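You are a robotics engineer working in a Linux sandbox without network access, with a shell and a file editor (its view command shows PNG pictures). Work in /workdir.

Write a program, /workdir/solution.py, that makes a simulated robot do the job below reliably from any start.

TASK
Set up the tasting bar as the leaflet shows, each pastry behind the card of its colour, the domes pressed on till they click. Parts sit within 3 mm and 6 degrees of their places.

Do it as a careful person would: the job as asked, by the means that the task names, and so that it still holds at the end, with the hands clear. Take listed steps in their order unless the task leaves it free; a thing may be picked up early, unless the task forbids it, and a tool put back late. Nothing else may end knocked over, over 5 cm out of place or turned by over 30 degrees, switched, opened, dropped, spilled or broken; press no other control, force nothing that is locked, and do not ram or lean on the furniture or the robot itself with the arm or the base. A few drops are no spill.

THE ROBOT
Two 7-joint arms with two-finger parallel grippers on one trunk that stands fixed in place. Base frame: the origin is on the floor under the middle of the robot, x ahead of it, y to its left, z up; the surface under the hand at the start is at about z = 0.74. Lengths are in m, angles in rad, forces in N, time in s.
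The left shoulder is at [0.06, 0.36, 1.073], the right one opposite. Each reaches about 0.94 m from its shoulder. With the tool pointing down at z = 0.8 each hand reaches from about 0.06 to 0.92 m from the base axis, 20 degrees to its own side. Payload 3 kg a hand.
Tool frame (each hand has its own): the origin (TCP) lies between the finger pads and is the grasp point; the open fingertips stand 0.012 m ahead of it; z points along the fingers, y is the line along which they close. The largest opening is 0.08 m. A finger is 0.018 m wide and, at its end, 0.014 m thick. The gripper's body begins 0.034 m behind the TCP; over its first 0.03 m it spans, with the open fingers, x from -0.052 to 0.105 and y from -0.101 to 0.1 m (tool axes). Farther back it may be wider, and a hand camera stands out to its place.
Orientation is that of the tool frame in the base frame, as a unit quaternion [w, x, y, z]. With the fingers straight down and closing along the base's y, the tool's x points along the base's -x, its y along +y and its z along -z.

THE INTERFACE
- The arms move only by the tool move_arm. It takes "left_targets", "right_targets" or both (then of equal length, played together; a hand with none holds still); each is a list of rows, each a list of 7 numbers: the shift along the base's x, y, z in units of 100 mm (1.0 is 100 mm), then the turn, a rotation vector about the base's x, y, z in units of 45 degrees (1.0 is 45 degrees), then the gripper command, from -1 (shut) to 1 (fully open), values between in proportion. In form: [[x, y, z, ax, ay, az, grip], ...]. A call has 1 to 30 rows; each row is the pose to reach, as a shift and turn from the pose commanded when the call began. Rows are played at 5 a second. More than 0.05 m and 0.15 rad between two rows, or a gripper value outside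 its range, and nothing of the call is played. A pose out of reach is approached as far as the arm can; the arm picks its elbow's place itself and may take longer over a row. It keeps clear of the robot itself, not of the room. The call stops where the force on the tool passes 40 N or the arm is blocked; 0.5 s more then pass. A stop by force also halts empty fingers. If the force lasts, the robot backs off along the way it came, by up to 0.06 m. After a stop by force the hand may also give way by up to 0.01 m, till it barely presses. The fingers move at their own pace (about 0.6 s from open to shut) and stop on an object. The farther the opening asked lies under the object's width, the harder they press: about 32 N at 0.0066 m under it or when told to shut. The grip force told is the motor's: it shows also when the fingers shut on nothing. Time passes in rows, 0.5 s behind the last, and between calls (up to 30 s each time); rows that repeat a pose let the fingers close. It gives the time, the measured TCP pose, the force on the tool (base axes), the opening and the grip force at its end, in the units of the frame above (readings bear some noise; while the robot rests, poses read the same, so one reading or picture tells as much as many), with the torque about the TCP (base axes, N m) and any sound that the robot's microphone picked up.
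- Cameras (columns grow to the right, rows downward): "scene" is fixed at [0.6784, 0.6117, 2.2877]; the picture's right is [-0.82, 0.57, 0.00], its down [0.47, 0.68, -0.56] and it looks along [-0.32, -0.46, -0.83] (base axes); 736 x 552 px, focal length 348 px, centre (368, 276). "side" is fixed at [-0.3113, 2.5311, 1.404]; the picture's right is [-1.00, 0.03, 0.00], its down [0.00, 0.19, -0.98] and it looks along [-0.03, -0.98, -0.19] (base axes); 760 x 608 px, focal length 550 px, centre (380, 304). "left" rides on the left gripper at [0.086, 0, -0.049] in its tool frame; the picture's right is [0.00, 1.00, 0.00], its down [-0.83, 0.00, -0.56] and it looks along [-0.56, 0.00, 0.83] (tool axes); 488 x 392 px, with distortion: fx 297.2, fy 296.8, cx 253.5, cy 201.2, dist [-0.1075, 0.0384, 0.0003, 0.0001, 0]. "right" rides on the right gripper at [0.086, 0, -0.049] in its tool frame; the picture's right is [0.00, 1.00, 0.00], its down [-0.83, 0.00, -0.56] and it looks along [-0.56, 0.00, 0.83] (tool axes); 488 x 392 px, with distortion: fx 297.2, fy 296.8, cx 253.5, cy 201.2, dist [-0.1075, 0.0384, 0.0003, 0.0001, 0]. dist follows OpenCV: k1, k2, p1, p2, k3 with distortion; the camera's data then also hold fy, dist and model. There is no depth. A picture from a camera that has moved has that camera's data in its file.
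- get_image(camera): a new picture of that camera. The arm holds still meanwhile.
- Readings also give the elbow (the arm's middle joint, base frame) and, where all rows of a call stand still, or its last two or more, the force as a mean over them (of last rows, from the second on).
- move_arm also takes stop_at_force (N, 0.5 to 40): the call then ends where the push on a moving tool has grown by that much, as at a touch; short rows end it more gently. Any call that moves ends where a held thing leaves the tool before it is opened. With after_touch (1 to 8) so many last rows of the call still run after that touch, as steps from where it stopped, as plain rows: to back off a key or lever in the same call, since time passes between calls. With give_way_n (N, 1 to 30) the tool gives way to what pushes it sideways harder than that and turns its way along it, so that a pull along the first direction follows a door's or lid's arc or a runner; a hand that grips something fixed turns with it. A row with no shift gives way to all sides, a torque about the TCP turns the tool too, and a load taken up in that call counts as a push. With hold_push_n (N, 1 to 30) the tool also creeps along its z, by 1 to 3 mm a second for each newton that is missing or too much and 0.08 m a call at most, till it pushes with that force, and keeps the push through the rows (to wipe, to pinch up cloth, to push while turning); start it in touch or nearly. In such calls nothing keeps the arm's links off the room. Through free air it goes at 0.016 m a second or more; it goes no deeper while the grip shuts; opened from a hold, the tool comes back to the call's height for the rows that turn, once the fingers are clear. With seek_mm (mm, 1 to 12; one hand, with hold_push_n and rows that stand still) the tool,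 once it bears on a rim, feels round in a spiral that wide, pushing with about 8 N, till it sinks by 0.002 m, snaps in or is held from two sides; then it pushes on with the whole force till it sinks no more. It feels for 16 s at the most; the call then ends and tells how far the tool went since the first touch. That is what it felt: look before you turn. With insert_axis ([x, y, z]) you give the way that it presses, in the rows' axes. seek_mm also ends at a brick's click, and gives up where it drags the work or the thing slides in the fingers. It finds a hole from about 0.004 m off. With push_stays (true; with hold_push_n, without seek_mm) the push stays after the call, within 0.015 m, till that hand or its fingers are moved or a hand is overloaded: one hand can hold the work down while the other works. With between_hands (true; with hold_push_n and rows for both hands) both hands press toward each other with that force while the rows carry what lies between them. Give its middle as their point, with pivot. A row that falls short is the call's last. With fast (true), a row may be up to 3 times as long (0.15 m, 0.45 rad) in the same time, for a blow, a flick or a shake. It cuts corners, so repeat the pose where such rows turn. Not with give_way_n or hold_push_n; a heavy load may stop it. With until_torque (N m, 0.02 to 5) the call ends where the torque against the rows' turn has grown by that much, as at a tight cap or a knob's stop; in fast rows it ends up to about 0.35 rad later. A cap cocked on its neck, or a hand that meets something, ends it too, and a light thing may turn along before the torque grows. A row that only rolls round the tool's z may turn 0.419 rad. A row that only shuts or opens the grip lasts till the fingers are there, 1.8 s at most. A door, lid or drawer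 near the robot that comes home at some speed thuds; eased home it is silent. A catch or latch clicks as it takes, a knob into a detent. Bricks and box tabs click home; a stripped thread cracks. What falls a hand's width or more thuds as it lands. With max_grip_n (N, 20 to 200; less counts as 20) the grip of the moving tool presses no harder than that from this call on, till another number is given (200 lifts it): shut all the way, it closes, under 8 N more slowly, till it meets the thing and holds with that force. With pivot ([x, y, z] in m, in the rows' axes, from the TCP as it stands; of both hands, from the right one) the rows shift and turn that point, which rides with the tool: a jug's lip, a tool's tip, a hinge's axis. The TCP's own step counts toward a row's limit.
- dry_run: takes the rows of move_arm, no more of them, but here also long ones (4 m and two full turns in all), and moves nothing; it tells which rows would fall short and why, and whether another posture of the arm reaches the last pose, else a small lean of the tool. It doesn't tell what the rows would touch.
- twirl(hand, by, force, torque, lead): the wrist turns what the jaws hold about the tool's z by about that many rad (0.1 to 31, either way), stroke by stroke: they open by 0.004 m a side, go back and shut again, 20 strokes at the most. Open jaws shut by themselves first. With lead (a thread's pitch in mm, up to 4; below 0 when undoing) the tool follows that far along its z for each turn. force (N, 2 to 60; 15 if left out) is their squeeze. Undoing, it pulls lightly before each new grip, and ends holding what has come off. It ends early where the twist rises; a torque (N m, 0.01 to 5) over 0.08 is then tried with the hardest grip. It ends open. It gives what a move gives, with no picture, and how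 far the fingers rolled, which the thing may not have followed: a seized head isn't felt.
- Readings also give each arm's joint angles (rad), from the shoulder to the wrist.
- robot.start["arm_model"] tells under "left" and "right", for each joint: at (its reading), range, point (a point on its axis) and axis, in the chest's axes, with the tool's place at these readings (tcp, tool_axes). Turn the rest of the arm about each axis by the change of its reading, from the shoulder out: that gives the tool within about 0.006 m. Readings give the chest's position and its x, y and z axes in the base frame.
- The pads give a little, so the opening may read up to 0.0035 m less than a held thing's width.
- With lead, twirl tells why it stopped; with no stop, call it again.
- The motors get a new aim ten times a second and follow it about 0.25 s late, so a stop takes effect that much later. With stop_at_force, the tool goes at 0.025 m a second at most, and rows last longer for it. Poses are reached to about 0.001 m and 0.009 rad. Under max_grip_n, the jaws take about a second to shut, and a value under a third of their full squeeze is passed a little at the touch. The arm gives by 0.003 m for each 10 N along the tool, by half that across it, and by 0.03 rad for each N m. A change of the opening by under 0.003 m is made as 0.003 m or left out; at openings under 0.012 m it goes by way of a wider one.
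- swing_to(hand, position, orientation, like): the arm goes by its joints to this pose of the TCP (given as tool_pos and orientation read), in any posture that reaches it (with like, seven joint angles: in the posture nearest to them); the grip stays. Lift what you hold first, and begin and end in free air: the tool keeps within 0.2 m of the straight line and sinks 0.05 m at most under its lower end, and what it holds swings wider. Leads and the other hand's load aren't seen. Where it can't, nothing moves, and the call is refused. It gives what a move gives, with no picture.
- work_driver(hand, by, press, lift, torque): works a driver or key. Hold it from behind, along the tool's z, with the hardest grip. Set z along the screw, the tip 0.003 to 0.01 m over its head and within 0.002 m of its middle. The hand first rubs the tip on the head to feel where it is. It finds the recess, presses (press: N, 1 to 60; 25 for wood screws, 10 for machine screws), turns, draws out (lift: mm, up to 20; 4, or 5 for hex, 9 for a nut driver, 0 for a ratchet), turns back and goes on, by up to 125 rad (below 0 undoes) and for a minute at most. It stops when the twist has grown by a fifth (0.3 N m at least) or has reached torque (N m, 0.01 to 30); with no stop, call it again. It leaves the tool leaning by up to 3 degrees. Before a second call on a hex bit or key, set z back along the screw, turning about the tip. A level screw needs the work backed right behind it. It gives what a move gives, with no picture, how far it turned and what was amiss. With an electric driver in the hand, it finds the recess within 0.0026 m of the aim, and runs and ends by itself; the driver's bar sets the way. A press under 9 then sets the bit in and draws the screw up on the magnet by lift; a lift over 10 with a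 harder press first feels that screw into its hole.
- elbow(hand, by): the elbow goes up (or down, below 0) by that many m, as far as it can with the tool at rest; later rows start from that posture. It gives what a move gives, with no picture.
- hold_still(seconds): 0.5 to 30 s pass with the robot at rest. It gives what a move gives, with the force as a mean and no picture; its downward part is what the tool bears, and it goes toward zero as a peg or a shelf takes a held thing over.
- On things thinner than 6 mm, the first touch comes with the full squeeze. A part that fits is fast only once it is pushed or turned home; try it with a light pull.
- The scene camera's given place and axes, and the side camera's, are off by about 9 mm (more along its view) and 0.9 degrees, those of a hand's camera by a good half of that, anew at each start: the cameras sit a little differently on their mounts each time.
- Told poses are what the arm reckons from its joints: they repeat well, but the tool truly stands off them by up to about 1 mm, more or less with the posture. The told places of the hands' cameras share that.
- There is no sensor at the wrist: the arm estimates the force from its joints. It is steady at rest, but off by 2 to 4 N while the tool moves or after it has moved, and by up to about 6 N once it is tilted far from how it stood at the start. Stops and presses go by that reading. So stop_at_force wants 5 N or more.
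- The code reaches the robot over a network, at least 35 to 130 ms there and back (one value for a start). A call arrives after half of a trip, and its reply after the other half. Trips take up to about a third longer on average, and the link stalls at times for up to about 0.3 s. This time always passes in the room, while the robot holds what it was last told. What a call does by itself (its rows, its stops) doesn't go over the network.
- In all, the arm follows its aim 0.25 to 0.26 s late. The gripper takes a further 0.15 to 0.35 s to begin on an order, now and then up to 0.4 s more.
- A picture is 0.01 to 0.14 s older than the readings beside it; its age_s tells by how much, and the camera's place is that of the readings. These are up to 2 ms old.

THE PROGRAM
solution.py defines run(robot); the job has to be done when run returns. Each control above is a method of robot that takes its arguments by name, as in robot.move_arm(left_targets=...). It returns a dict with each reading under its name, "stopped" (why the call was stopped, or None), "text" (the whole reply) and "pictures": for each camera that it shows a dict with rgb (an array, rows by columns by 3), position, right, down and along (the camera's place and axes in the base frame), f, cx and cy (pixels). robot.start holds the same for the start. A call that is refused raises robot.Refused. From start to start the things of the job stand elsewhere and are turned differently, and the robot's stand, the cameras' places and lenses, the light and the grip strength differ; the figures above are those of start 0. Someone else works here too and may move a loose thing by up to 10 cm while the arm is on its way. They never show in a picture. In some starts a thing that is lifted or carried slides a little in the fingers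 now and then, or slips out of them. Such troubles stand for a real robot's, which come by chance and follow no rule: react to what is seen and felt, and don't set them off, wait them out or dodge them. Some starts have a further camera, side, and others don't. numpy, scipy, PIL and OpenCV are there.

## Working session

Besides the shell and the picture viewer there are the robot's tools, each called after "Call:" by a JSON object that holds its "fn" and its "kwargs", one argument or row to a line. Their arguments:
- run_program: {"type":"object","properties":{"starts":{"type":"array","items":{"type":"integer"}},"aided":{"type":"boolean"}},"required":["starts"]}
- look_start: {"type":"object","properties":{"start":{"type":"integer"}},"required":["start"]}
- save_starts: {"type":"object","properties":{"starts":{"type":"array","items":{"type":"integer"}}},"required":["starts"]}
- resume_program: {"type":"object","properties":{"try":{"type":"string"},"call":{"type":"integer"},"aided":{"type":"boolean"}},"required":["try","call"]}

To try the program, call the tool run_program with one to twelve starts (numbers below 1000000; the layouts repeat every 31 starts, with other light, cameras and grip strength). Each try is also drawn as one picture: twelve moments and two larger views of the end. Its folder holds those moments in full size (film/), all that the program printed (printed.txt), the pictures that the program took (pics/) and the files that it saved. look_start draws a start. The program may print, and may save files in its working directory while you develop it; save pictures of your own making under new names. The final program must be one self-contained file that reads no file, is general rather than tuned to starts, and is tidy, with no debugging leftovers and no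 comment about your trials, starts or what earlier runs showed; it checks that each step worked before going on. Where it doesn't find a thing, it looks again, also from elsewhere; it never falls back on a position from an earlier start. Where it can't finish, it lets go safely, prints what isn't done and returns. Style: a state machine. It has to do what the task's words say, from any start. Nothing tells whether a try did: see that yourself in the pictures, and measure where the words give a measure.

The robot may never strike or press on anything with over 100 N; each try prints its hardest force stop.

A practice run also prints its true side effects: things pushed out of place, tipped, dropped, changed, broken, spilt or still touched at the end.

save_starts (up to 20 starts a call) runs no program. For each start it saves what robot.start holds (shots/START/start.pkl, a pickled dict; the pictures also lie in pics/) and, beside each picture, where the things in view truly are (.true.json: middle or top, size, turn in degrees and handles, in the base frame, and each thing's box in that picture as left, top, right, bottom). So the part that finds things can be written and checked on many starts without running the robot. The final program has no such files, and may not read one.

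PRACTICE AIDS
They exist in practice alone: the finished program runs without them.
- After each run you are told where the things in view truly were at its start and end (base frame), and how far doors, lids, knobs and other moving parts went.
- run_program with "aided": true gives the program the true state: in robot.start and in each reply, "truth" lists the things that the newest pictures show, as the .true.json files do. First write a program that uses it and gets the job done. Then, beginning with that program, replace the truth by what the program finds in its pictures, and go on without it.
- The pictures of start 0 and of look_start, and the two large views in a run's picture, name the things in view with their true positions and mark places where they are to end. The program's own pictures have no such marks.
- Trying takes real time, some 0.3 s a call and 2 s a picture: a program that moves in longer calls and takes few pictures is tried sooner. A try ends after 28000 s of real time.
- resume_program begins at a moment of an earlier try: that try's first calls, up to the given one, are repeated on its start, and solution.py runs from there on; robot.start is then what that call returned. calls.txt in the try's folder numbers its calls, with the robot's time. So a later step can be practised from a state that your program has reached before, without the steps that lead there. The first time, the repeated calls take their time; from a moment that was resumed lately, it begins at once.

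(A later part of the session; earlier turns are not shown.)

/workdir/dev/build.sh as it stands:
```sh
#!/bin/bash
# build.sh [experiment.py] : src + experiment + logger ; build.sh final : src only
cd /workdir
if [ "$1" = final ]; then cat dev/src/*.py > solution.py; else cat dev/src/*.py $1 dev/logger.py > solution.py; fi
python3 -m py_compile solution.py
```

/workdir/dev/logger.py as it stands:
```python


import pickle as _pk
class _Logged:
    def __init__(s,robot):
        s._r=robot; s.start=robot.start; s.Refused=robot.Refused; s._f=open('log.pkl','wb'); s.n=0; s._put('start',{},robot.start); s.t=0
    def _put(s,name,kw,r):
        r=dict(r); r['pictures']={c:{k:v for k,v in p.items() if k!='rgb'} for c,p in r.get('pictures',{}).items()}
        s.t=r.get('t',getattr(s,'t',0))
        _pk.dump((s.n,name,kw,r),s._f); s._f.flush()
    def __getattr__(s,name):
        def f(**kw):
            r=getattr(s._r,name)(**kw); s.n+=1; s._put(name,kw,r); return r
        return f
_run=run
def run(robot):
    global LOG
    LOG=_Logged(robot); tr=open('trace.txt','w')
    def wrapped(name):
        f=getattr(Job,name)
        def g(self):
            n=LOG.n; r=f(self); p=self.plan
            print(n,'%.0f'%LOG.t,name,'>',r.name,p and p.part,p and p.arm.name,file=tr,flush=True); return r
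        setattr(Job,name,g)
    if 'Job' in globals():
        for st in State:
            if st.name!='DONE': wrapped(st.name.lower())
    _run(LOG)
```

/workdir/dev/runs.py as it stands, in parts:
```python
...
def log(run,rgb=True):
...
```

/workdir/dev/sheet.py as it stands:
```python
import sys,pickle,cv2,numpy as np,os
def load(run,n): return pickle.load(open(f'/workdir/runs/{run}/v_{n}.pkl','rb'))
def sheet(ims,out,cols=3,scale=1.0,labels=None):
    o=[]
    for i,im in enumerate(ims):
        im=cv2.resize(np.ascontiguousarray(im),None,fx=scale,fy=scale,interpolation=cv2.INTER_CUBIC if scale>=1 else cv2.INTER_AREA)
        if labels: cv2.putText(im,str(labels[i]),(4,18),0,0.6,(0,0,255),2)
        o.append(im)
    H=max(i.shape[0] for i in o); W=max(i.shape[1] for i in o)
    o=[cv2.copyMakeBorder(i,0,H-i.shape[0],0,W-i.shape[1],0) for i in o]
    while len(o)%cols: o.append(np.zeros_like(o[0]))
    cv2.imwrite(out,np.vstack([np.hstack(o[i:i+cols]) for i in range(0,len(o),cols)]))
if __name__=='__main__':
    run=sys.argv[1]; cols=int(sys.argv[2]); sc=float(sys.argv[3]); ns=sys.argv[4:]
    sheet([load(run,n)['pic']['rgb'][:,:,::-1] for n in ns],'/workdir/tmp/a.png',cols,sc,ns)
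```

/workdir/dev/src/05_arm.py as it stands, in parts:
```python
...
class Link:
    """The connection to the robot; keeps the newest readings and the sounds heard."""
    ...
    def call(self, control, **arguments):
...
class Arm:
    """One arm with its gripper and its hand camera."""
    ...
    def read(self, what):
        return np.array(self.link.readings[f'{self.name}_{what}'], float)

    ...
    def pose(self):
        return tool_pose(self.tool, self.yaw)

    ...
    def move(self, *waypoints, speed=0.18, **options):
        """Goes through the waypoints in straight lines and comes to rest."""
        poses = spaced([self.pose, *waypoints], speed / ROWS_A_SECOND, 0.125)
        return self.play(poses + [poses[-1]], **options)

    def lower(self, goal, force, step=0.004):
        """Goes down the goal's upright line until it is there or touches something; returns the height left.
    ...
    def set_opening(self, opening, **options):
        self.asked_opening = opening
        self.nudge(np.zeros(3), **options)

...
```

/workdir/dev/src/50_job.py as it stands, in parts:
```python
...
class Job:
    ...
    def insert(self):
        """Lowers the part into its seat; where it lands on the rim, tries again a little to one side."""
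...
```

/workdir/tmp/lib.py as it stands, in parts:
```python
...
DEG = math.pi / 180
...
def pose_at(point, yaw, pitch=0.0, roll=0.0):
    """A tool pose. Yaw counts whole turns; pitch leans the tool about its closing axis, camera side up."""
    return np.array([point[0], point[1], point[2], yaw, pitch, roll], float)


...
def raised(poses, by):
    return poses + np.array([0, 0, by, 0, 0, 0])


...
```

Call:
{"fn": "run_program", "kwargs": {
  "starts": [0,31,62,93]
}}

```text
start 0: the program ran to its end; ended at 509 s after 365 calls; force stops 0; side effects: taste bakpia1 broken; picture: runs/018_start0/film.png
truly, at the start (base frame, m): tasting board middle [0.648, 0.052, 0.755], turned -90.0 degrees; sample cup middle [0.699, 0.501, 0.75], turned 54.0 degrees; green bakpia pastry middle [0.82, 0.29, 0.756], turned 91.0 degrees; green flavour card middle [0.804, -0.166, 0.768], turned -97.0 degrees; sample cup middle [0.568, 0.457, 0.75], turned -9.0 degrees; yellow bakpia pastry middle [0.818, 0.41, 0.756], turned 91.0 degrees; yellow flavour card middle [0.784, -0.325, 0.768], turned -97.0 degrees; sample cup middle [0.623, 0.37, 0.75], turned 118.0 degrees; purple bakpia pastry middle [0.821, 0.23, 0.756], turned 91.0 degrees; purple flavour card middle [0.814, -0.087, 0.768], turned -97.0 degrees; sample cup middle [0.417, 0.438, 0.75], turned 79.0 degrees; brown bakpia pastry middle [0.819, 0.35, 0.756], turned 91.0 degrees; brown flavour card middle [0.794, -0.246, 0.768], turned -97.0 degrees; sign rod middle [0.776, 0.082, 0.813], turned 82.0 degrees; sign rod middle [0.766, 0.013, 0.813], turned 82.0 degrees; tasting sign middle [0.442, 0.218, 0.762], turned -84.0 degrees
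truly, at the end (base frame, m): tasting board middle [0.648, 0.052, 0.755], turned -90.0 degrees; sample cup middle [0.699, 0.501, 0.75], turned 54.0 degrees; green bakpia pastry middle [0.821, 0.289, 0.756], turned 85.0 degrees; green flavour card middle [0.804, -0.166, 0.768], turned -97.0 degrees; sample cup middle [0.568, 0.457, 0.75], turned -9.0 degrees; yellow bakpia pastry middle [0.818, 0.409, 0.756], turned 85.0 degrees; yellow flavour card middle [0.784, -0.325, 0.768], turned -97.0 degrees; sample cup middle [0.623, 0.37, 0.75], turned 118.0 degrees; purple bakpia pastry middle [0.822, 0.229, 0.756], turned 85.0 degrees; purple flavour card middle [0.814, -0.087, 0.768], turned -97.0 degrees; sample cup middle [0.417, 0.438, 0.75], turned 79.0 degrees; brown bakpia pastry middle [0.818, 0.348, 0.756], turned 85.0 degrees; brown flavour card middle [0.794, -0.246, 0.768], turned -97.0 degrees; sign rod middle [0.776, 0.082, 0.813], turned 82.0 degrees; sign rod middle [0.766, 0.013, 0.813], turned 82.0 degrees; tasting sign middle [0.442, 0.218, 0.762], turned -84.0 degrees
v1 min 33.9 33.9 34.3 w 33.9 34.3 35.9 36.3 g 0.0 1.1 2.0 stops 0.0
v2 min 32.8 34.3 34.7 w 34.3 34.7 35.1 35.5 g 1.1 1.6 2.4 stops 25.0
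v3 min 35.5 35.5 35.9 w 35.5 35.9 36.3 36.3 g 0.7 1.1 2.2 stops 23.0
v4 min 29.6 34.3 36.7 w 34.7 36.7 37.4 37.4 g 0.0 0.7 1.5 stops 5.0

start 31: the program ran to its end; ended at 520 s after 365 calls; force stops 0; side effects: taste bakpia2 broken; picture: runs/018_start31/film.png
truly, at the start (base frame, m): tasting board middle [0.648, 0.052, 0.755], turned -90.0 degrees; sample cup middle [0.699, 0.501, 0.75], turned 54.0 degrees; green bakpia pastry middle [0.82, 0.29, 0.756], turned 91.0 degrees; green flavour card middle [0.804, -0.166, 0.768], turned -97.0 degrees; sample cup middle [0.568, 0.457, 0.75], turned -9.0 degrees; yellow bakpia pastry middle [0.818, 0.41, 0.756], turned 91.0 degrees; yellow flavour card middle [0.784, -0.325, 0.768], turned -97.0 degrees; sample cup middle [0.623, 0.37, 0.75], turned 118.0 degrees; purple bakpia pastry middle [0.821, 0.23, 0.756], turned 91.0 degrees; purple flavour card middle [0.814, -0.087, 0.768], turned -97.0 degrees; sample cup middle [0.417, 0.438, 0.75], turned 79.0 degrees; brown bakpia pastry middle [0.819, 0.35, 0.756], turned 91.0 degrees; brown flavour card middle [0.794, -0.246, 0.768], turned -97.0 degrees; sign rod middle [0.776, 0.082, 0.813], turned 82.0 degrees; sign rod middle [0.766, 0.013, 0.813], turned 82.0 degrees; tasting sign middle [0.442, 0.218, 0.762], turned -84.0 degrees
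truly, at the end (base frame, m): tasting board middle [0.648, 0.052, 0.755], turned -90.0 degrees; sample cup middle [0.699, 0.501, 0.75], turned 54.0 degrees; green bakpia pastry middle [0.82, 0.29, 0.756], turned 85.0 degrees; green flavour card middle [0.804, -0.166, 0.768], turned -97.0 degrees; sample cup middle [0.568, 0.457, 0.75], turned -9.0 degrees; yellow bakpia pastry middle [0.818, 0.408, 0.756], turned 90.0 degrees; yellow flavour card middle [0.784, -0.325, 0.768], turned -97.0 degrees; sample cup middle [0.623, 0.37, 0.75], turned 118.0 degrees; purple bakpia pastry middle [0.821, 0.229, 0.756], turned 85.0 degrees; purple flavour card middle [0.814, -0.087, 0.768], turned -97.0 degrees; sample cup middle [0.417, 0.438, 0.75], turned 79.0 degrees; brown bakpia pastry middle [0.82, 0.35, 0.756], turned 85.0 degrees; brown flavour card middle [0.794, -0.246, 0.768], turned -97.0 degrees; sign rod middle [0.776, 0.082, 0.813], turned 82.0 degrees; sign rod middle [0.766, 0.013, 0.813], turned 82.0 degrees; tasting sign middle [0.442, 0.218, 0.762], turned -84.0 degrees
v1 min 34.0 34.4 34.8 w 34.4 34.8 35.2 36.3 g 0.1 2.2 2.5 stops 0.0
v2 min 29.2 32.6 34.4 w 33.7 34.4 34.8 35.2 g 0.3 0.9 2.1 stops 23.0
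v3 min 30.0 35.5 35.9 w 35.5 35.9 36.6 36.6 g 0.5 1.3 3.0 stops 14.0
v4 min 34.0 34.0 37.0 w 34.4 37.0 37.7 37.7 g 0.0 0.6 22.3 stops 3.0

start 62: the program ran to its end; ended at 537 s after 365 calls; force stops 0; side effects: none; picture: runs/018_start62/film.png
truly, at the start (base frame, m): tasting board middle [0.648, 0.053, 0.755], turned -90.0 degrees; sample cup middle [0.699, 0.501, 0.75], turned 54.0 degrees; green bakpia pastry middle [0.82, 0.29, 0.756], turned 91.0 degrees; green flavour card middle [0.804, -0.166, 0.768], turned -97.0 degrees; sample cup middle [0.567, 0.457, 0.75], turned -9.0 degrees; yellow bakpia pastry middle [0.818, 0.41, 0.756], turned 91.0 degrees; yellow flavour card middle [0.784, -0.325, 0.768], turned -97.0 degrees; sample cup middle [0.622, 0.37, 0.75], turned 118.0 degrees; purple bakpia pastry middle [0.821, 0.23, 0.756], turned 91.0 degrees; purple flavour card middle [0.814, -0.087, 0.768], turned -97.0 degrees; sample cup middle [0.417, 0.438, 0.75], turned 79.0 degrees; brown bakpia pastry middle [0.819, 0.35, 0.756], turned 91.0 degrees; brown flavour card middle [0.794, -0.245, 0.768], turned -97.0 degrees; sign rod middle [0.776, 0.083, 0.813], turned 82.0 degrees; sign rod middle [0.766, 0.013, 0.813], turned 82.0 degrees; tasting sign middle [0.442, 0.218, 0.762], turned -84.0 degrees
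truly, at the end (base frame, m): tasting board middle [0.648, 0.053, 0.755], turned -90.0 degrees; sample cup middle [0.699, 0.501, 0.75], turned 54.0 degrees; green bakpia pastry middle [0.82, 0.29, 0.756], turned 85.0 degrees; green flavour card middle [0.804, -0.166, 0.768], turned -97.0 degrees; sample cup middle [0.567, 0.457, 0.75], turned -9.0 degrees; yellow bakpia pastry middle [0.819, 0.413, 0.756], turned 85.0 degrees; yellow flavour card middle [0.784, -0.325, 0.768], turned -97.0 degrees; sample cup middle [0.622, 0.37, 0.75], turned 118.0 degrees; purple bakpia pastry middle [0.821, 0.23, 0.756], turned 85.0 degrees; purple flavour card middle [0.814, -0.087, 0.768], turned -97.0 degrees; sample cup middle [0.417, 0.438, 0.75], turned 79.0 degrees; brown bakpia pastry middle [0.819, 0.35, 0.756], turned 88.0 degrees; brown flavour card middle [0.794, -0.245, 0.768], turned -97.0 degrees; sign rod middle [0.776, 0.083, 0.813], turned 82.0 degrees; sign rod middle [0.766, 0.013, 0.813], turned 82.0 degrees; tasting sign middle [0.442, 0.218, 0.762], turned -84.0 degrees
v1 min 32.9 33.4 34.6 w 33.4 34.6 35.5 35.7 g 1.2 2.0 3.2 stops 0.0
v2 min 33.6 34.2 34.6 w 33.6 34.6 35.2 35.2 g 1.5 1.8 3.3 stops 25.0
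v3 min 35.5 35.5 35.9 w 35.5 35.9 36.3 36.3 g 0.5 1.1 1.9 stops 14.0
v4 min 29.8 36.3 36.9 w 36.3 36.9 36.9 36.9 g 0.0 0.1 1.7 stops 3.0

start 93: the program ran to its end; ended at 510 s after 365 calls; force stops 0; side effects: none; picture: runs/018_start93/film.png
truly, at the start (base frame, m): tasting board middle [0.648, 0.053, 0.755], turned -90.0 degrees; sample cup middle [0.699, 0.501, 0.75], turned 54.0 degrees; green bakpia pastry middle [0.82, 0.29, 0.756], turned 91.0 degrees; green flavour card middle [0.804, -0.166, 0.768], turned -97.0 degrees; sample cup middle [0.567, 0.457, 0.75], turned -9.0 degrees; yellow bakpia pastry middle [0.818, 0.41, 0.756], turned 91.0 degrees; yellow flavour card middle [0.784, -0.325, 0.768], turned -97.0 degrees; sample cup middle [0.622, 0.37, 0.75], turned 118.0 degrees; purple bakpia pastry middle [0.821, 0.23, 0.756], turned 91.0 degrees; purple flavour card middle [0.814, -0.087, 0.768], turned -97.0 degrees; sample cup middle [0.417, 0.438, 0.75], turned 79.0 degrees; brown bakpia pastry middle [0.819, 0.35, 0.756], turned 91.0 degrees; brown flavour card middle [0.794, -0.245, 0.768], turned -97.0 degrees; sign rod middle [0.776, 0.083, 0.813], turned 82.0 degrees; sign rod middle [0.766, 0.013, 0.813], turned 82.0 degrees; tasting sign middle [0.442, 0.218, 0.762], turned -84.0 degrees
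truly, at the end (base frame, m): tasting board middle [0.648, 0.053, 0.755], turned -90.0 degrees; sample cup middle [0.699, 0.501, 0.75], turned 54.0 degrees; green bakpia pastry middle [0.82, 0.291, 0.756], turned 85.0 degrees; green flavour card middle [0.804, -0.166, 0.768], turned -97.0 degrees; sample cup middle [0.567, 0.457, 0.75], turned -9.0 degrees; yellow bakpia pastry middle [0.82, 0.412, 0.756], turned 80.0 degrees; yellow flavour card middle [0.784, -0.325, 0.768], turned -97.0 degrees; sample cup middle [0.622, 0.37, 0.75], turned 118.0 degrees; purple bakpia pastry middle [0.822, 0.23, 0.756], turned 85.0 degrees; purple flavour card middle [0.814, -0.087, 0.768], turned -97.0 degrees; sample cup middle [0.417, 0.438, 0.75], turned 79.0 degrees; brown bakpia pastry middle [0.82, 0.352, 0.756], turned 85.0 degrees; brown flavour card middle [0.794, -0.245, 0.768], turned -97.0 degrees; sign rod middle [0.776, 0.083, 0.813], turned 82.0 degrees; sign rod middle [0.766, 0.013, 0.813], turned 82.0 degrees; tasting sign middle [0.442, 0.218, 0.762], turned -84.0 degrees
v1 min 33.9 34.2 34.8 w 33.9 34.8 35.7 35.7 g 1.0 2.0 2.8 stops 0.0
v2 min 29.7 30.6 35.1 w 34.5 35.1 35.4 36.0 g 0.8 2.2 2.5 stops 25.0
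v3 min 30.9 34.5 36.0 w 35.4 36.0 36.9 36.9 g 0.6 1.4 2.5 stops 23.0
v4 min 34.8 36.0 36.6 w 36.0 36.6 36.9 37.2 g 0.2 1.1 2.2 stops 15.0
```

```bash
cd /workdir && cat > tmp/ov4.py <<'E'
import sys; sys.path.insert(0,'/workdir/dev')
from runs import *
def seq(run,a,b):
    L=log(run,False); o=[]; pt=0
    for n,c,kw,r in L:
        if a<=n<=b and c=='move_arm':
            ws=[(x[6]+1)*40 for x in kw['left_targets']]
            o.append('%s%.1f>%.1f/%.1f(%.1f)%s'%('\n' if ws[0]>39.9 else '',ws[-1],r['left_grip_width']*1e3,r['left_grasp_force'],r['t']-pt,'*'+r['stopped'][15] if r['stopped'] else ''))
        pt=r.get('t',pt)
    return '  '.join(o)
if __name__=='__main__': print(seq(sys.argv[1],int(sys.argv[2]),int(sys.argv[3])))
E
python3 tmp/ov4.py 018_start0 6 80; python3 tmp/ov4.py 018_start31 85 130;  python3 tmp/ov4.py 018_start0 290 365 | grep '\*'; python3 tmp/ov4.py 018_start31 290 365 | grep -E '\*|/[0-9][0-9]'; python3 tmp/ov4.py 018_start62 290 365 | grep '\*'
```

```text
35.2>34.7/2.0(1.6)  35.2>34.7/1.8(1.2)  
40.0>39.8/0.1(1.6)  35.2>35.1/0.4(1.8)  35.2>35.5/1.6(1.2)  
40.0>40.6/0.0(1.6)  35.2>36.3/0.0(2.1)  35.2>36.3/0.1(1.2)  
40.0>40.2/0.1(1.2)  35.2>34.7/1.2(1.4)  35.2>34.7/0.9(1.1)  
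40.0>39.8/0.1(1.6)  35.2>33.9/1.4(1.4)  35.2>33.9/1.7(1.2)  
40.0>40.2/0.1(1.4)  35.2>34.3/0.8(1.5)  35.2>34.3/0.6(1.2)  
40.0>40.6/0.1(1.6)  35.2>34.7/0.8(1.4)  35.2>34.7/0.3(1.2)  
40.0>39.4/0.0(1.4)  35.2>33.9/0.4(1.3)  35.2>33.9/0.9(1.2)  
40.0>39.8/0.0(1.4)  35.2>34.3/1.1(1.4)  35.2>34.3/1.7(1.2)  
40.0>40.2/0.0(1.6)  35.2>35.9/0.1(2.1)  35.2>35.9/0.1(1.1)  
40.0>39.8/0.1(1.4)  35.2>34.3/2.5(1.4)  35.2>34.3/1.6(1.2)  
40.0>40.2/0.1(1.4)  35.2>34.7/0.0(2.4)  35.2>34.7/0.3(1.1)  
40.0>39.8/0.0(1.4)  35.2>34.3/1.7(1.8)  35.2>34.3/2.0(1.2)  
40.0>40.2/0.0(1.4)  35.2>35.5/0.0(1.9)  35.2>35.5/0.1(1.2)  
40.0>39.8/0.0(1.6)  35.2>33.9/1.2(1.4)  35.2>33.9/1.8(1.2)  
40.0>40.2/0.0(1.4)  35.2>34.3/0.8(1.3)  35.2>34.3/1.3(1.2)  
40.0>39.4/0.0(1.4)  35.2>33.9/1.5(1.4)  35.2>33.9/0.8(1.2)  
40.0>40.2/0.0(1.6)  35.2>34.3/1.1(1.5)  35.2>34.3/1.4(1.2)  
40.0>40.6/0.1(1.6)  35.2>34.3/0.1(1.4)  35.2>34.3/0.1(1.2)  
40.0>39.4/0.0(1.6)  35.2>33.9/1.4(1.5)  35.2>33.9/1.4(1.2)  
40.0>40.2/0.1(1.4)  35.2>34.3/0.7(1.4)  35.2>34.3/1.1(1.2)  
40.0>40.6/0.0(1.6)  35.2>35.5/0.0(2.0)  35.2>35.5/0.0(1.2)  
40.0>40.6/0.0(1.6)  35.2>34.3/0.3(1.4)  35.2>34.3/0.0(1.2)  
40.0>39.4/0.1(1.6)  35.2>33.9/0.9(1.3)  35.2>33.9/2.0(1.2)  
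40.0>40.2/0.0(1.6)  35.2>34.3/1.3(1.4)  35.2>34.3/1.6(1.2)  
56.0>56.6/0.0(1.6)
35.6>35.2/1.7(1.2)*2  35.6>35.2/1.3(1.3)  
40.0>40.0/0.1(1.4)  37.6>37.4/0.2(1.3)*3  35.3>34.8/1.5(1.1)*2  35.3>34.8/1.2(1.2)  
40.0>40.0/0.0(1.6)  37.6>37.0/0.2(1.3)*3  34.9>34.8/2.0(1.3)*2  34.9>34.8/1.3(1.2)  
40.0>39.6/0.0(1.6)  37.6>37.0/0.8(1.2)*3  34.9>34.8/2.1(1.2)*2  34.9>34.8/2.1(1.2)  
40.0>39.6/0.1(1.6)  37.6>37.0/1.3(1.2)*3  34.9>29.2/12.6(1.1)*2  34.9>34.8/0.5(1.2)  
40.0>39.6/0.1(1.6)  37.6>36.6/0.0(1.2)  34.5>34.0/1.4(1.3)*2  34.5>34.0/1.2(1.2)  
40.0>40.0/0.0(1.6)  37.6>37.0/0.1(1.2)  34.9>34.4/1.1(1.5)*2  34.9>34.4/0.7(1.2)  
40.0>40.3/0.0(1.6)  37.6>37.4/0.0(1.2)  35.3>34.8/1.3(1.1)  35.3>34.4/0.7(1.2)  
40.0>39.6/0.0(1.4)  37.6>36.6/0.0(1.2)  34.5>34.0/0.8(1.2)*2  34.5>33.7/1.3(1.2)  
40.0>40.0/0.1(1.6)  37.6>36.6/0.1(1.2)  34.5>34.0/0.9(1.3)*2  34.5>34.0/0.9(1.3)  
40.0>40.0/0.1(1.6)  37.6>37.0/0.1(1.2)  34.9>34.4/1.0(1.1)*2  34.9>34.4/1.1(1.2)  
40.0>40.3/0.1(1.6)  37.6>37.4/0.1(1.2)  35.3>34.8/1.5(1.3)*2  35.3>34.8/0.3(1.2)
36.5>36.3/1.5(1.6)*2  36.5>36.3/0.7(1.2)  
46.0>46.4/0.1(1.4)  36.5>36.7/0.5(1.3)  36.5>36.7/0.3(0.7)*2  
46.0>45.6/0.0(1.5)  36.5>35.5/1.6(1.5)*2  36.5>35.1/1.5(1.2)  
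46.0>46.0/0.0(1.6)  36.5>36.3/0.7(1.5)*2  36.5>36.3/0.6(1.2)  
46.0>46.4/0.0(1.5)  36.5>36.7/1.1(1.2)  36.5>36.7/0.7(0.6)*2  
36.5>34.0/3.4(1.5)*2  36.5>36.6/1.3(1.9)  
46.0>45.9/0.0(1.6)  36.5>34.0/3.0(1.9)*2  36.5>37.0/1.3(2.0)  
46.0>45.9/0.0(1.6)  36.5>34.0/2.8(1.6)*2  36.5>34.4/22.3(1.8)  
36.5>36.3/1.2(1.5)*2  36.5>36.3/1.2(1.2)  
46.0>46.4/0.1(1.6)  36.5>36.5/1.2(1.6)*2  36.5>36.5/1.7(1.2)  
46.0>45.8/0.0(1.6)  36.5>29.8/11.4(1.4)*2  36.5>36.9/1.3(1.2)  
```

```bash
cd /workdir && for s in 31 62 93; do echo == $s; python3 tmp/ov4.py 018_start$s 5 80 | awk '{printf "%s %s | ", substr($1,6,4), substr($2,6)}'; echo; done; python3 - <<'E'
import sys; sys.path.insert(0,'/workdir/dev')
from runs import *
L=log('018_start31',False)
for n,c,kw,r in L:
    if r['stopped']: print(n,[l for l in r['text'].split('\n') if not l.startswith(('left_','right_','chest'))]); break
L=log('018_start0',False)
for n,c,kw,r in L[11:14]: print(n,[l for l in r['text'].split('\n') if not l.startswith(('left_','right_','chest'))])
E
```

```text
== 31
  | 40.0 34.4/1.9(1.6) | 40.3 35.2/1.7(1.6) | 40.0 34.8/1.8(1.6) | 39.6 34.4/1.8(1.6) | 40.3 34.8/1.7(1.6) | 40.0 34.8/2.0(1.4) | 39.6 34.0/2.0(1.6) | 40.3 34.8/1.7(1.7) | 40.0 34.4/1.9(1.6) | 40.3 34.8/1.3(1.4) | 40.0 34.4/1.7(1.6) | 39.6 35.2/1.2(2.1) | 40.3 35.2/2.4(1.4) | 40.0 34.8/2.2(1.4) | 39.6 34.4/2.7(1.7) | 40.3 35.2/2.7(1.6) | 40.0 34.8/2.5(1.4) | 39.6 34.4/1.5(1.6) | 40.3 35.2/2.1(1.4) | 40.0 34.8/2.1(1.4) | 40.0 34.4/2.6(1.6) | 40.3 36.3/0.1(2.5) | 40.3 35.2/2.6(1.6) | 40.0 34.8/2.2(1.6) | 40.0 34.4/2.5(1.6) | 56.2  | 
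== 62
  | 41.0 35.0/2.1(1.6) | 40.1 34.2/2.3(1.7) | 40.3 34.6/1.7(1.6) | 39.5 35.0/2.0(1.6) | 40.1 34.4/2.4(1.8) | 40.5 34.0/3.5(1.6) | 40.1 35.3/1.7(1.4) | 40.5 34.8/2.7(1.6) | 39.7 33.8/2.4(1.8) | 39.9 35.2/1.2(1.4) | 40.3 34.6/1.7(1.4) | 39.5 33.6/2.6(1.8) | 39.7 35.2/1.6(1.4) | 40.1 35.3/1.9(1.4) | 39.5 33.4/2.7(1.8) | 40.5 32.9/3.4(1.4) | 39.7 34.4/2.1(1.6) | 40.3 35.5/1.4(1.4) | 39.7 35.0/1.9(1.5) | 40.1 34.2/1.8(1.4) | 40.3 34.0/2.0(1.6) | 40.1 35.3/1.6(1.4) | 40.5 33.8/2.6(1.8) | 39.9 35.2/1.5(1.4) | 40.3 34.0/2.0(1.8) | 56.0  | 
== 93
  | 39.0 36.0/3.6(2.1) | 40.5 35.1/2.9(1.4) | 40.2 35.1/2.4(1.4) | 40.2 35.1/2.2(1.5) | 39.9 34.8/2.1(1.5) | 39.9 34.5/2.1(1.5) | 39.6 36.3/2.3(1.9) | 39.6 35.4/1.5(1.9) | 39.9 34.5/2.0(1.5) | 39.6 34.5/2.8(1.3) | 40.2 35.1/2.1(1.4) | 39.9 34.8/2.6(1.4) | 39.6 34.5/2.3(1.4) | 40.5 33.9/2.0(1.5) | 40.2 34.5/1.4(1.5) | 39.6 36.0/1.3(2.1) | 39.9 34.5/1.3(1.4) | 39.6 36.0/1.8(1.8) | 39.6 34.2/1.6(1.5) | 40.2 34.8/1.0(1.4) | 39.9 34.8/2.3(1.6) | 39.6 36.0/1.7(2.1) | 39.6 34.5/2.2(1.3) | 40.2 35.1/2.2(1.3) | 39.9 34.8/1.9(1.4) | 55.8  | 
85 ['t: 134.4', "left joints allow a turn about the tool's z of: [5.061, -1.047]", 'stopped in row 2 (left hand): the held thing left the tool; the commanded pose is now the measured one']
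11 ['t: 23.9', "left joints allow a turn about the tool's z of: [5.236, -0.873]"]
12 ['t: 26.0', "left joints allow a turn about the tool's z of: [5.236, -0.873]"]
13 ['t: 27.2', "left joints allow a turn about the tool's z of: [5.236, -0.873]"]
```

```bash
cd /workdir && cat > dev/exp_e.py <<'E'
def run(robot):
    link=Link(robot); L,R=Arm(link,'left'),Arm(link,'right')
    L.move(L.park)
    g=lambda w:2*w/.08-1
    def go(ws,dz=0,**o):
        t=link.readings['t']
        r=link.call('move_arm',left_targets=[[0,0,dz*10,0,0,0,g(w)] for w in ws],**o); L.asked_opening=ws[-1]
        seen.append((L.opening*1e3,bool(r['stopped']),r['t']-t))
    def w1(): go([.0405]*3,.002); go([.0354],-.002); go([.0354])
    def w2(): go([.0405]*3,.002); go([.035,.0355],-.002); go([.0355])
    for (x,y),v in zip([(.82,.29),(.818,.41),(.821,.23),(.819,.35)],(w1,w2,w1,w2)):
        p=pose_at((x,y,.7674),70*DEG); L.set_opening(.056,max_grip_n=20)
        L.move(raised(L.pose,max(0,.84-L.pose[2])),raised(p,.07)); L.lower(p,5)
        res=[]
        for i in range(30):
            seen=[]; v(); res.append((min(s[0] for s in seen),L.opening*1e3,float(L.read('grasp_force')),any(s[1] for s in seen),seen[2][2]>1.05))
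        a=np.array(res,float); print(v.__name__,'min',*np.round(np.sort(a[:,0])[[0,1,15]],1),'w',*np.round(np.sort(a[:,1])[[0,15,-2,-1]],1),'g',*np.round(np.sort(a[:,2])[[0,15,-1]],1),'stops',a[:,3].sum(),'late',a[:,4].sum())
    L.set_opening(.056); L.move(raised(L.pose,.07))
E
dev/build.sh dev/exp_e.py
```

```text
(no output)
```

Call:
{"fn": "run_program", "kwargs": {
  "starts": [0,62,124,155]
}}

```text
start 0: the program ran to its end; ended at 432 s after 375 calls; force stops 0; side effects: none; picture: runs/019_start0/film.png
truly, at the start (base frame, m): tasting board middle [0.648, 0.052, 0.755], turned -90.0 degrees; sample cup middle [0.699, 0.501, 0.75], turned 54.0 degrees; green bakpia pastry middle [0.82, 0.29, 0.756], turned 91.0 degrees; green flavour card middle [0.804, -0.166, 0.768], turned -97.0 degrees; sample cup middle [0.568, 0.457, 0.75], turned -9.0 degrees; yellow bakpia pastry middle [0.818, 0.41, 0.756], turned 91.0 degrees; yellow flavour card middle [0.784, -0.325, 0.768], turned -97.0 degrees; sample cup middle [0.623, 0.37, 0.75], turned 118.0 degrees; purple bakpia pastry middle [0.821, 0.23, 0.756], turned 91.0 degrees; purple flavour card middle [0.814, -0.087, 0.768], turned -97.0 degrees; sample cup middle [0.417, 0.438, 0.75], turned 79.0 degrees; brown bakpia pastry middle [0.819, 0.35, 0.756], turned 91.0 degrees; brown flavour card middle [0.794, -0.246, 0.768], turned -97.0 degrees; sign rod middle [0.776, 0.082, 0.813], turned 82.0 degrees; sign rod middle [0.766, 0.013, 0.813], turned 82.0 degrees; tasting sign middle [0.442, 0.218, 0.762], turned -84.0 degrees
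truly, at the end (base frame, m): tasting board middle [0.648, 0.052, 0.755], turned -90.0 degrees; sample cup middle [0.699, 0.501, 0.75], turned 54.0 degrees; green bakpia pastry middle [0.82, 0.29, 0.756], turned 85.0 degrees; green flavour card middle [0.804, -0.166, 0.768], turned -97.0 degrees; sample cup middle [0.568, 0.457, 0.75], turned -9.0 degrees; yellow bakpia pastry middle [0.818, 0.41, 0.756], turned 85.0 degrees; yellow flavour card middle [0.784, -0.325, 0.768], turned -97.0 degrees; sample cup middle [0.623, 0.37, 0.75], turned 118.0 degrees; purple bakpia pastry middle [0.821, 0.227, 0.756], turned 85.0 degrees; purple flavour card middle [0.814, -0.087, 0.768], turned -97.0 degrees; sample cup middle [0.417, 0.438, 0.75], turned 79.0 degrees; brown bakpia pastry middle [0.819, 0.35, 0.756], turned 85.0 degrees; brown flavour card middle [0.794, -0.246, 0.768], turned -97.0 degrees; sign rod middle [0.776, 0.082, 0.813], turned 82.0 degrees; sign rod middle [0.766, 0.013, 0.813], turned 82.0 degrees; tasting sign middle [0.442, 0.218, 0.762], turned -84.0 degrees
w1 min 33.1 33.5 35.5 w 33.5 35.5 35.9 35.9 g 0.4 1.3 2.3 stops 15.0 late 1.0
w2 min 28.5 35.1 35.9 w 35.1 35.9 36.3 36.3 g 0.0 2.1 3.0 stops 0.0 late 1.0
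w1 min 32.4 33.5 34.7 w 32.4 34.7 35.9 35.9 g 0.6 1.4 2.7 stops 10.0 late 0.0
w2 min 35.1 35.1 35.9 w 35.1 35.9 35.9 36.3 g 0.0 1.3 2.4 stops 0.0 late 0.0

start 62: the program ran to its end; ended at 442 s after 375 calls; force stops 0; side effects: taste bakpia1 broken; picture: runs/019_start62/film.png
truly, at the start (base frame, m): tasting board middle [0.648, 0.053, 0.755], turned -90.0 degrees; sample cup middle [0.699, 0.501, 0.75], turned 54.0 degrees; green bakpia pastry middle [0.82, 0.29, 0.756], turned 91.0 degrees; green flavour card middle [0.804, -0.166, 0.768], turned -97.0 degrees; sample cup middle [0.567, 0.457, 0.75], turned -9.0 degrees; yellow bakpia pastry middle [0.818, 0.41, 0.756], turned 91.0 degrees; yellow flavour card middle [0.784, -0.325, 0.768], turned -97.0 degrees; sample cup middle [0.622, 0.37, 0.75], turned 118.0 degrees; purple bakpia pastry middle [0.821, 0.23, 0.756], turned 91.0 degrees; purple flavour card middle [0.814, -0.087, 0.768], turned -97.0 degrees; sample cup middle [0.417, 0.438, 0.75], turned 79.0 degrees; brown bakpia pastry middle [0.819, 0.35, 0.756], turned 91.0 degrees; brown flavour card middle [0.794, -0.245, 0.768], turned -97.0 degrees; sign rod middle [0.776, 0.083, 0.813], turned 82.0 degrees; sign rod middle [0.766, 0.013, 0.813], turned 82.0 degrees; tasting sign middle [0.442, 0.218, 0.762], turned -84.0 degrees
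truly, at the end (base frame, m): tasting board middle [0.648, 0.053, 0.755], turned -90.0 degrees; sample cup middle [0.699, 0.501, 0.75], turned 54.0 degrees; green bakpia pastry middle [0.82, 0.291, 0.756], turned 85.0 degrees; green flavour card middle [0.804, -0.166, 0.768], turned -97.0 degrees; sample cup middle [0.567, 0.457, 0.75], turned -9.0 degrees; yellow bakpia pastry middle [0.819, 0.411, 0.756], turned 85.0 degrees; yellow flavour card middle [0.784, -0.325, 0.768], turned -97.0 degrees; sample cup middle [0.622, 0.37, 0.75], turned 118.0 degrees; purple bakpia pastry middle [0.821, 0.23, 0.756], turned 85.0 degrees; purple flavour card middle [0.814, -0.087, 0.768], turned -97.0 degrees; sample cup middle [0.417, 0.438, 0.75], turned 79.0 degrees; brown bakpia pastry middle [0.819, 0.35, 0.756], turned 85.0 degrees; brown flavour card middle [0.794, -0.245, 0.768], turned -97.0 degrees; sign rod middle [0.776, 0.083, 0.813], turned 82.0 degrees; sign rod middle [0.766, 0.013, 0.813], turned 82.0 degrees; tasting sign middle [0.442, 0.218, 0.762], turned -84.0 degrees
w1 min 28.5 33.1 35.3 w 34.8 35.7 36.7 36.7 g 0.0 0.2 1.3 stops 4.0 late 8.0
w2 min 28.7 33.8 35.9 w 28.7 35.9 35.9 36.7 g 0.0 0.1 10.7 stops 1.0 late 1.0
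w1 min 32.9 33.3 35.9 w 33.1 35.9 35.9 36.1 g 0.0 0.1 27.8 stops 5.0 late 1.0
w2 min 33.4 33.4 35.5 w 34.2 35.7 36.5 36.7 g 0.4 1.3 9.4 stops 0.0 late 9.0

start 124: the program ran to its end; ended at 442 s after 375 calls; force stops 0; side effects: none; picture: runs/019_start124/film.png
truly, at the start (base frame, m): tasting board middle [0.648, 0.053, 0.755], turned -90.0 degrees; sample cup middle [0.699, 0.501, 0.75], turned 54.0 degrees; green bakpia pastry middle [0.82, 0.29, 0.756], turned 91.0 degrees; green flavour card middle [0.804, -0.166, 0.768], turned -97.0 degrees; sample cup middle [0.567, 0.457, 0.75], turned -9.0 degrees; yellow bakpia pastry middle [0.818, 0.41, 0.756], turned 91.0 degrees; yellow flavour card middle [0.784, -0.325, 0.768], turned -97.0 degrees; sample cup middle [0.622, 0.37, 0.75], turned 118.0 degrees; purple bakpia pastry middle [0.821, 0.23, 0.756], turned 91.0 degrees; purple flavour card middle [0.814, -0.087, 0.768], turned -97.0 degrees; sample cup middle [0.417, 0.438, 0.75], turned 79.0 degrees; brown bakpia pastry middle [0.819, 0.35, 0.756], turned 91.0 degrees; brown flavour card middle [0.794, -0.245, 0.768], turned -97.0 degrees; sign rod middle [0.776, 0.083, 0.813], turned 82.0 degrees; sign rod middle [0.766, 0.013, 0.813], turned 82.0 degrees; tasting sign middle [0.442, 0.218, 0.762], turned -84.0 degrees
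truly, at the end (base frame, m): tasting board middle [0.648, 0.053, 0.755], turned -90.0 degrees; sample cup middle [0.699, 0.501, 0.75], turned 54.0 degrees; green bakpia pastry middle [0.82, 0.289, 0.756], turned 85.0 degrees; green flavour card middle [0.804, -0.166, 0.768], turned -97.0 degrees; sample cup middle [0.567, 0.457, 0.75], turned -9.0 degrees; yellow bakpia pastry middle [0.819, 0.41, 0.756], turned 85.0 degrees; yellow flavour card middle [0.784, -0.325, 0.768], turned -97.0 degrees; sample cup middle [0.622, 0.37, 0.75], turned 118.0 degrees; purple bakpia pastry middle [0.823, 0.228, 0.756], turned 85.0 degrees; purple flavour card middle [0.814, -0.087, 0.768], turned -97.0 degrees; sample cup middle [0.417, 0.438, 0.75], turned 79.0 degrees; brown bakpia pastry middle [0.819, 0.348, 0.756], turned 85.0 degrees; brown flavour card middle [0.794, -0.245, 0.768], turned -97.0 degrees; sign rod middle [0.776, 0.083, 0.813], turned 82.0 degrees; sign rod middle [0.766, 0.013, 0.813], turned 82.0 degrees; tasting sign middle [0.442, 0.218, 0.762], turned -84.0 degrees
w1 min 33.3 33.6 35.3 w 33.6 35.3 35.7 36.4 g 0.6 1.2 2.0 stops 8.0 late 2.0
w2 min 33.3 35.3 35.7 w 35.3 35.7 36.4 36.4 g 0.9 1.6 2.6 stops 0.0 late 1.0
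w1 min 28.7 28.7 33.9 w 33.9 35.3 36.0 36.0 g 0.3 1.3 2.3 stops 7.0 late 0.0
w2 min 29.4 29.7 35.7 w 31.8 35.7 36.4 36.4 g 0.3 2.1 18.4 stops 1.0 late 3.0

start 155: the program ran to its end; ended at 432 s after 375 calls; force stops 0; side effects: none; picture: runs/019_start155/film.png
truly, at the start (base frame, m): tasting board middle [0.648, 0.053, 0.755], turned -90.0 degrees; sample cup middle [0.699, 0.501, 0.75], turned 54.0 degrees; green bakpia pastry middle [0.82, 0.29, 0.756], turned 91.0 degrees; green flavour card middle [0.804, -0.166, 0.768], turned -97.0 degrees; sample cup middle [0.567, 0.457, 0.75], turned -9.0 degrees; yellow bakpia pastry middle [0.818, 0.41, 0.756], turned 91.0 degrees; yellow flavour card middle [0.784, -0.325, 0.768], turned -97.0 degrees; sample cup middle [0.622, 0.37, 0.75], turned 118.0 degrees; purple bakpia pastry middle [0.821, 0.23, 0.756], turned 91.0 degrees; purple flavour card middle [0.814, -0.087, 0.768], turned -97.0 degrees; sample cup middle [0.417, 0.438, 0.75], turned 79.0 degrees; brown bakpia pastry middle [0.819, 0.35, 0.756], turned 91.0 degrees; brown flavour card middle [0.794, -0.245, 0.768], turned -97.0 degrees; sign rod middle [0.776, 0.083, 0.813], turned 82.0 degrees; sign rod middle [0.766, 0.013, 0.813], turned 82.0 degrees; tasting sign middle [0.442, 0.218, 0.762], turned -84.0 degrees
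truly, at the end (base frame, m): tasting board middle [0.648, 0.053, 0.755], turned -90.0 degrees; sample cup middle [0.699, 0.501, 0.75], turned 54.0 degrees; green bakpia pastry middle [0.822, 0.287, 0.756], turned 85.0 degrees; green flavour card middle [0.804, -0.166, 0.768], turned -97.0 degrees; sample cup middle [0.567, 0.457, 0.75], turned -9.0 degrees; yellow bakpia pastry middle [0.817, 0.409, 0.756], turned 85.0 degrees; yellow flavour card middle [0.784, -0.325, 0.768], turned -97.0 degrees; sample cup middle [0.622, 0.37, 0.75], turned 118.0 degrees; purple bakpia pastry middle [0.82, 0.23, 0.756], turned 85.0 degrees; purple flavour card middle [0.814, -0.087, 0.768], turned -97.0 degrees; sample cup middle [0.417, 0.438, 0.75], turned 79.0 degrees; brown bakpia pastry middle [0.819, 0.349, 0.756], turned 85.0 degrees; brown flavour card middle [0.794, -0.245, 0.768], turned -97.0 degrees; sign rod middle [0.776, 0.083, 0.813], turned 82.0 degrees; sign rod middle [0.766, 0.013, 0.813], turned 82.0 degrees; tasting sign middle [0.442, 0.218, 0.762], turned -84.0 degrees
w1 min 28.4 29.2 35.4 w 28.4 35.6 36.5 36.7 g 0.0 1.2 8.0 stops 10.0 late 6.0
w2 min 29.7 35.1 35.6 w 35.1 35.9 36.2 36.2 g 0.2 1.7 2.8 stops 0.0 late 2.0
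w1 min 29.4 32.7 35.4 w 33.8 35.9 36.7 36.7 g 0.0 0.4 1.9 stops 1.0 late 7.0
w2 min 30.5 31.9 35.4 w 35.1 35.6 35.9 35.9 g 0.0 1.0 2.1 stops 0.0 late 3.0
```

```bash
cd /workdir
cat > tmp/ov5.py <<'E'
import sys; sys.path.insert(0,'/workdir/dev')
from runs import *
for run in sys.argv[1:]:
    L=[x for x in log(run,False) if x[1]=='move_arm']; print(run)
    f=lambda i:'%s>%.1f/%.1f(%.1f)%s'%(','.join(dict.fromkeys('%.1f'%((x[6]+1)*40) for x in L[i][2]['left_targets'])),L[i][3]['left_grip_width']*1e3,L[i][3]['left_grasp_force'],L[i][3]['t']-L[i-1][3]['t'],'*' if L[i][3]['stopped'] else '')
    for i in range(6,len(L)-2):
        if abs((L[i][2]['left_targets'][0][6]+1)*40-40.5)<.01:
            if min(L[i+1][3]['left_grip_width'],L[i+2][3]['left_grip_width'])<.032 or max(L[i+1][3]['left_grasp_force'],L[i+2][3]['left_grasp_force'])>9: print('  ',L[i][0],f(i),f(i+1),f(i+2))
E
python3 tmp/ov5.py 019_start0 019_start62 019_start124 019_start155
```

```text
019_start0
   173 40.5>41.0/0.0(1.2) 35.0,35.5>28.5/8.5(1.5) 35.5>35.5/0.0(0.7)
019_start62
   71 40.5>40.7/0.1(1.2) 35.4>28.5/10.4(1.3) 35.4>35.2/0.0(0.8)
   101 40.5>40.7/0.0(1.2) 35.0,35.5>36.3/2.6(1.0) 35.5>28.7/10.7(0.8)*
   194 40.5>40.9/0.0(1.2) 35.4>34.8/10.1(1.3) 35.4>33.3/3.7(0.5)*
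   206 40.5>40.7/0.1(1.2) 35.4>32.9/3.3(1.5)* 35.4>33.1/27.8(1.6)
   320 40.5>40.9/0.0(1.2) 35.0,35.5>33.4/4.3(1.2) 35.5>35.7/9.4(1.3)
   353 40.5>40.7/0.0(1.2) 35.0,35.5>33.4/5.0(1.1) 35.5>36.1/9.4(1.3)
019_start124
   182 40.5>40.9/0.0(1.2) 35.0,35.5>33.3/21.0(1.6) 35.5>36.4/1.8(1.2)
   203 40.5>40.9/0.1(1.2) 35.4>29.7/11.4(1.4)* 35.4>36.0/2.2(0.8)
   221 40.5>40.9/0.1(1.2) 35.4>29.4/11.0(1.3)* 35.4>35.7/1.2(0.7)
   224 40.5>40.9/0.0(1.2) 35.4>29.4/11.1(1.3) 35.4>35.3/1.0(0.8)
   251 40.5>40.9/0.0(1.2) 35.4>28.7/9.7(1.3) 35.4>35.7/1.3(0.7)
   263 40.5>40.9/0.0(1.2) 35.4>28.7/9.1(1.3) 35.4>35.7/1.3(0.8)
   266 40.5>40.6/0.0(1.2) 35.4>29.4/9.8(1.3) 35.4>35.3/0.6(0.8)
   293 40.5>40.6/0.2(1.2) 35.0,35.5>29.4/9.9(2.1) 35.5>35.7/1.4(0.8)
   305 40.5>40.6/0.0(1.2) 35.0,35.5>36.0/1.6(1.5) 35.5>31.8/18.4(0.5)*
   320 40.5>40.6/0.2(1.2) 35.0,35.5>32.2/18.5(1.8) 35.5>36.0/1.0(1.3)
   365 40.5>40.6/0.1(1.2) 35.0,35.5>29.7/1.7(1.9) 35.5>36.0/0.3(0.8)
019_start155
   62 40.5>40.8/0.1(1.2) 35.4>29.2/11.6(1.3)* 35.4>35.6/0.0(0.8)
   68 40.5>40.8/0.0(1.1) 35.4>35.9/0.9(1.3) 35.4>28.4/8.0(1.3)
   116 40.5>40.5/0.1(1.2) 35.0,35.5>29.7/12.8(1.7) 35.5>35.9/1.6(1.2)
   191 40.5>40.8/0.2(1.1) 35.4>29.4/12.7(1.5)* 35.4>35.9/0.5(0.8)
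   305 40.5>40.8/0.0(1.2) 35.0,35.5>31.9/1.5(1.8) 35.5>35.9/0.0(0.7)
   347 40.5>40.8/0.1(1.1) 35.0,35.5>30.5/14.3(1.7) 35.5>35.9/0.0(0.7)
   359 40.5>40.8/0.0(1.2) 35.0,35.5>32.4/20.5(1.7) 35.5>35.9/0.3(1.3)
```

```bash
cd /workdir && python3 - <<'E'
s=open('dev/exp_e.py').read()
s=s.replace("""    def w1(): go([.0405]*3,.002); go([.0354],-.002); go([.0354])
    def w2(): go([.0405]*3,.002); go([.035,.0355],-.002); go([.0355])""","""    def w1():
        go([.0405]*3,.004); a=.035-.7*(L.opening-.0405); go([a,a+.0013],-.004); go([a+.0013])
    def w2():
        go([.0405]*3,.004); go([.035,.0364],-.004); go([.0364])""")
open('dev/exp_e.py','w').write(s)
E
dev/build.sh dev/exp_e.py
```

```text
(no output)
```

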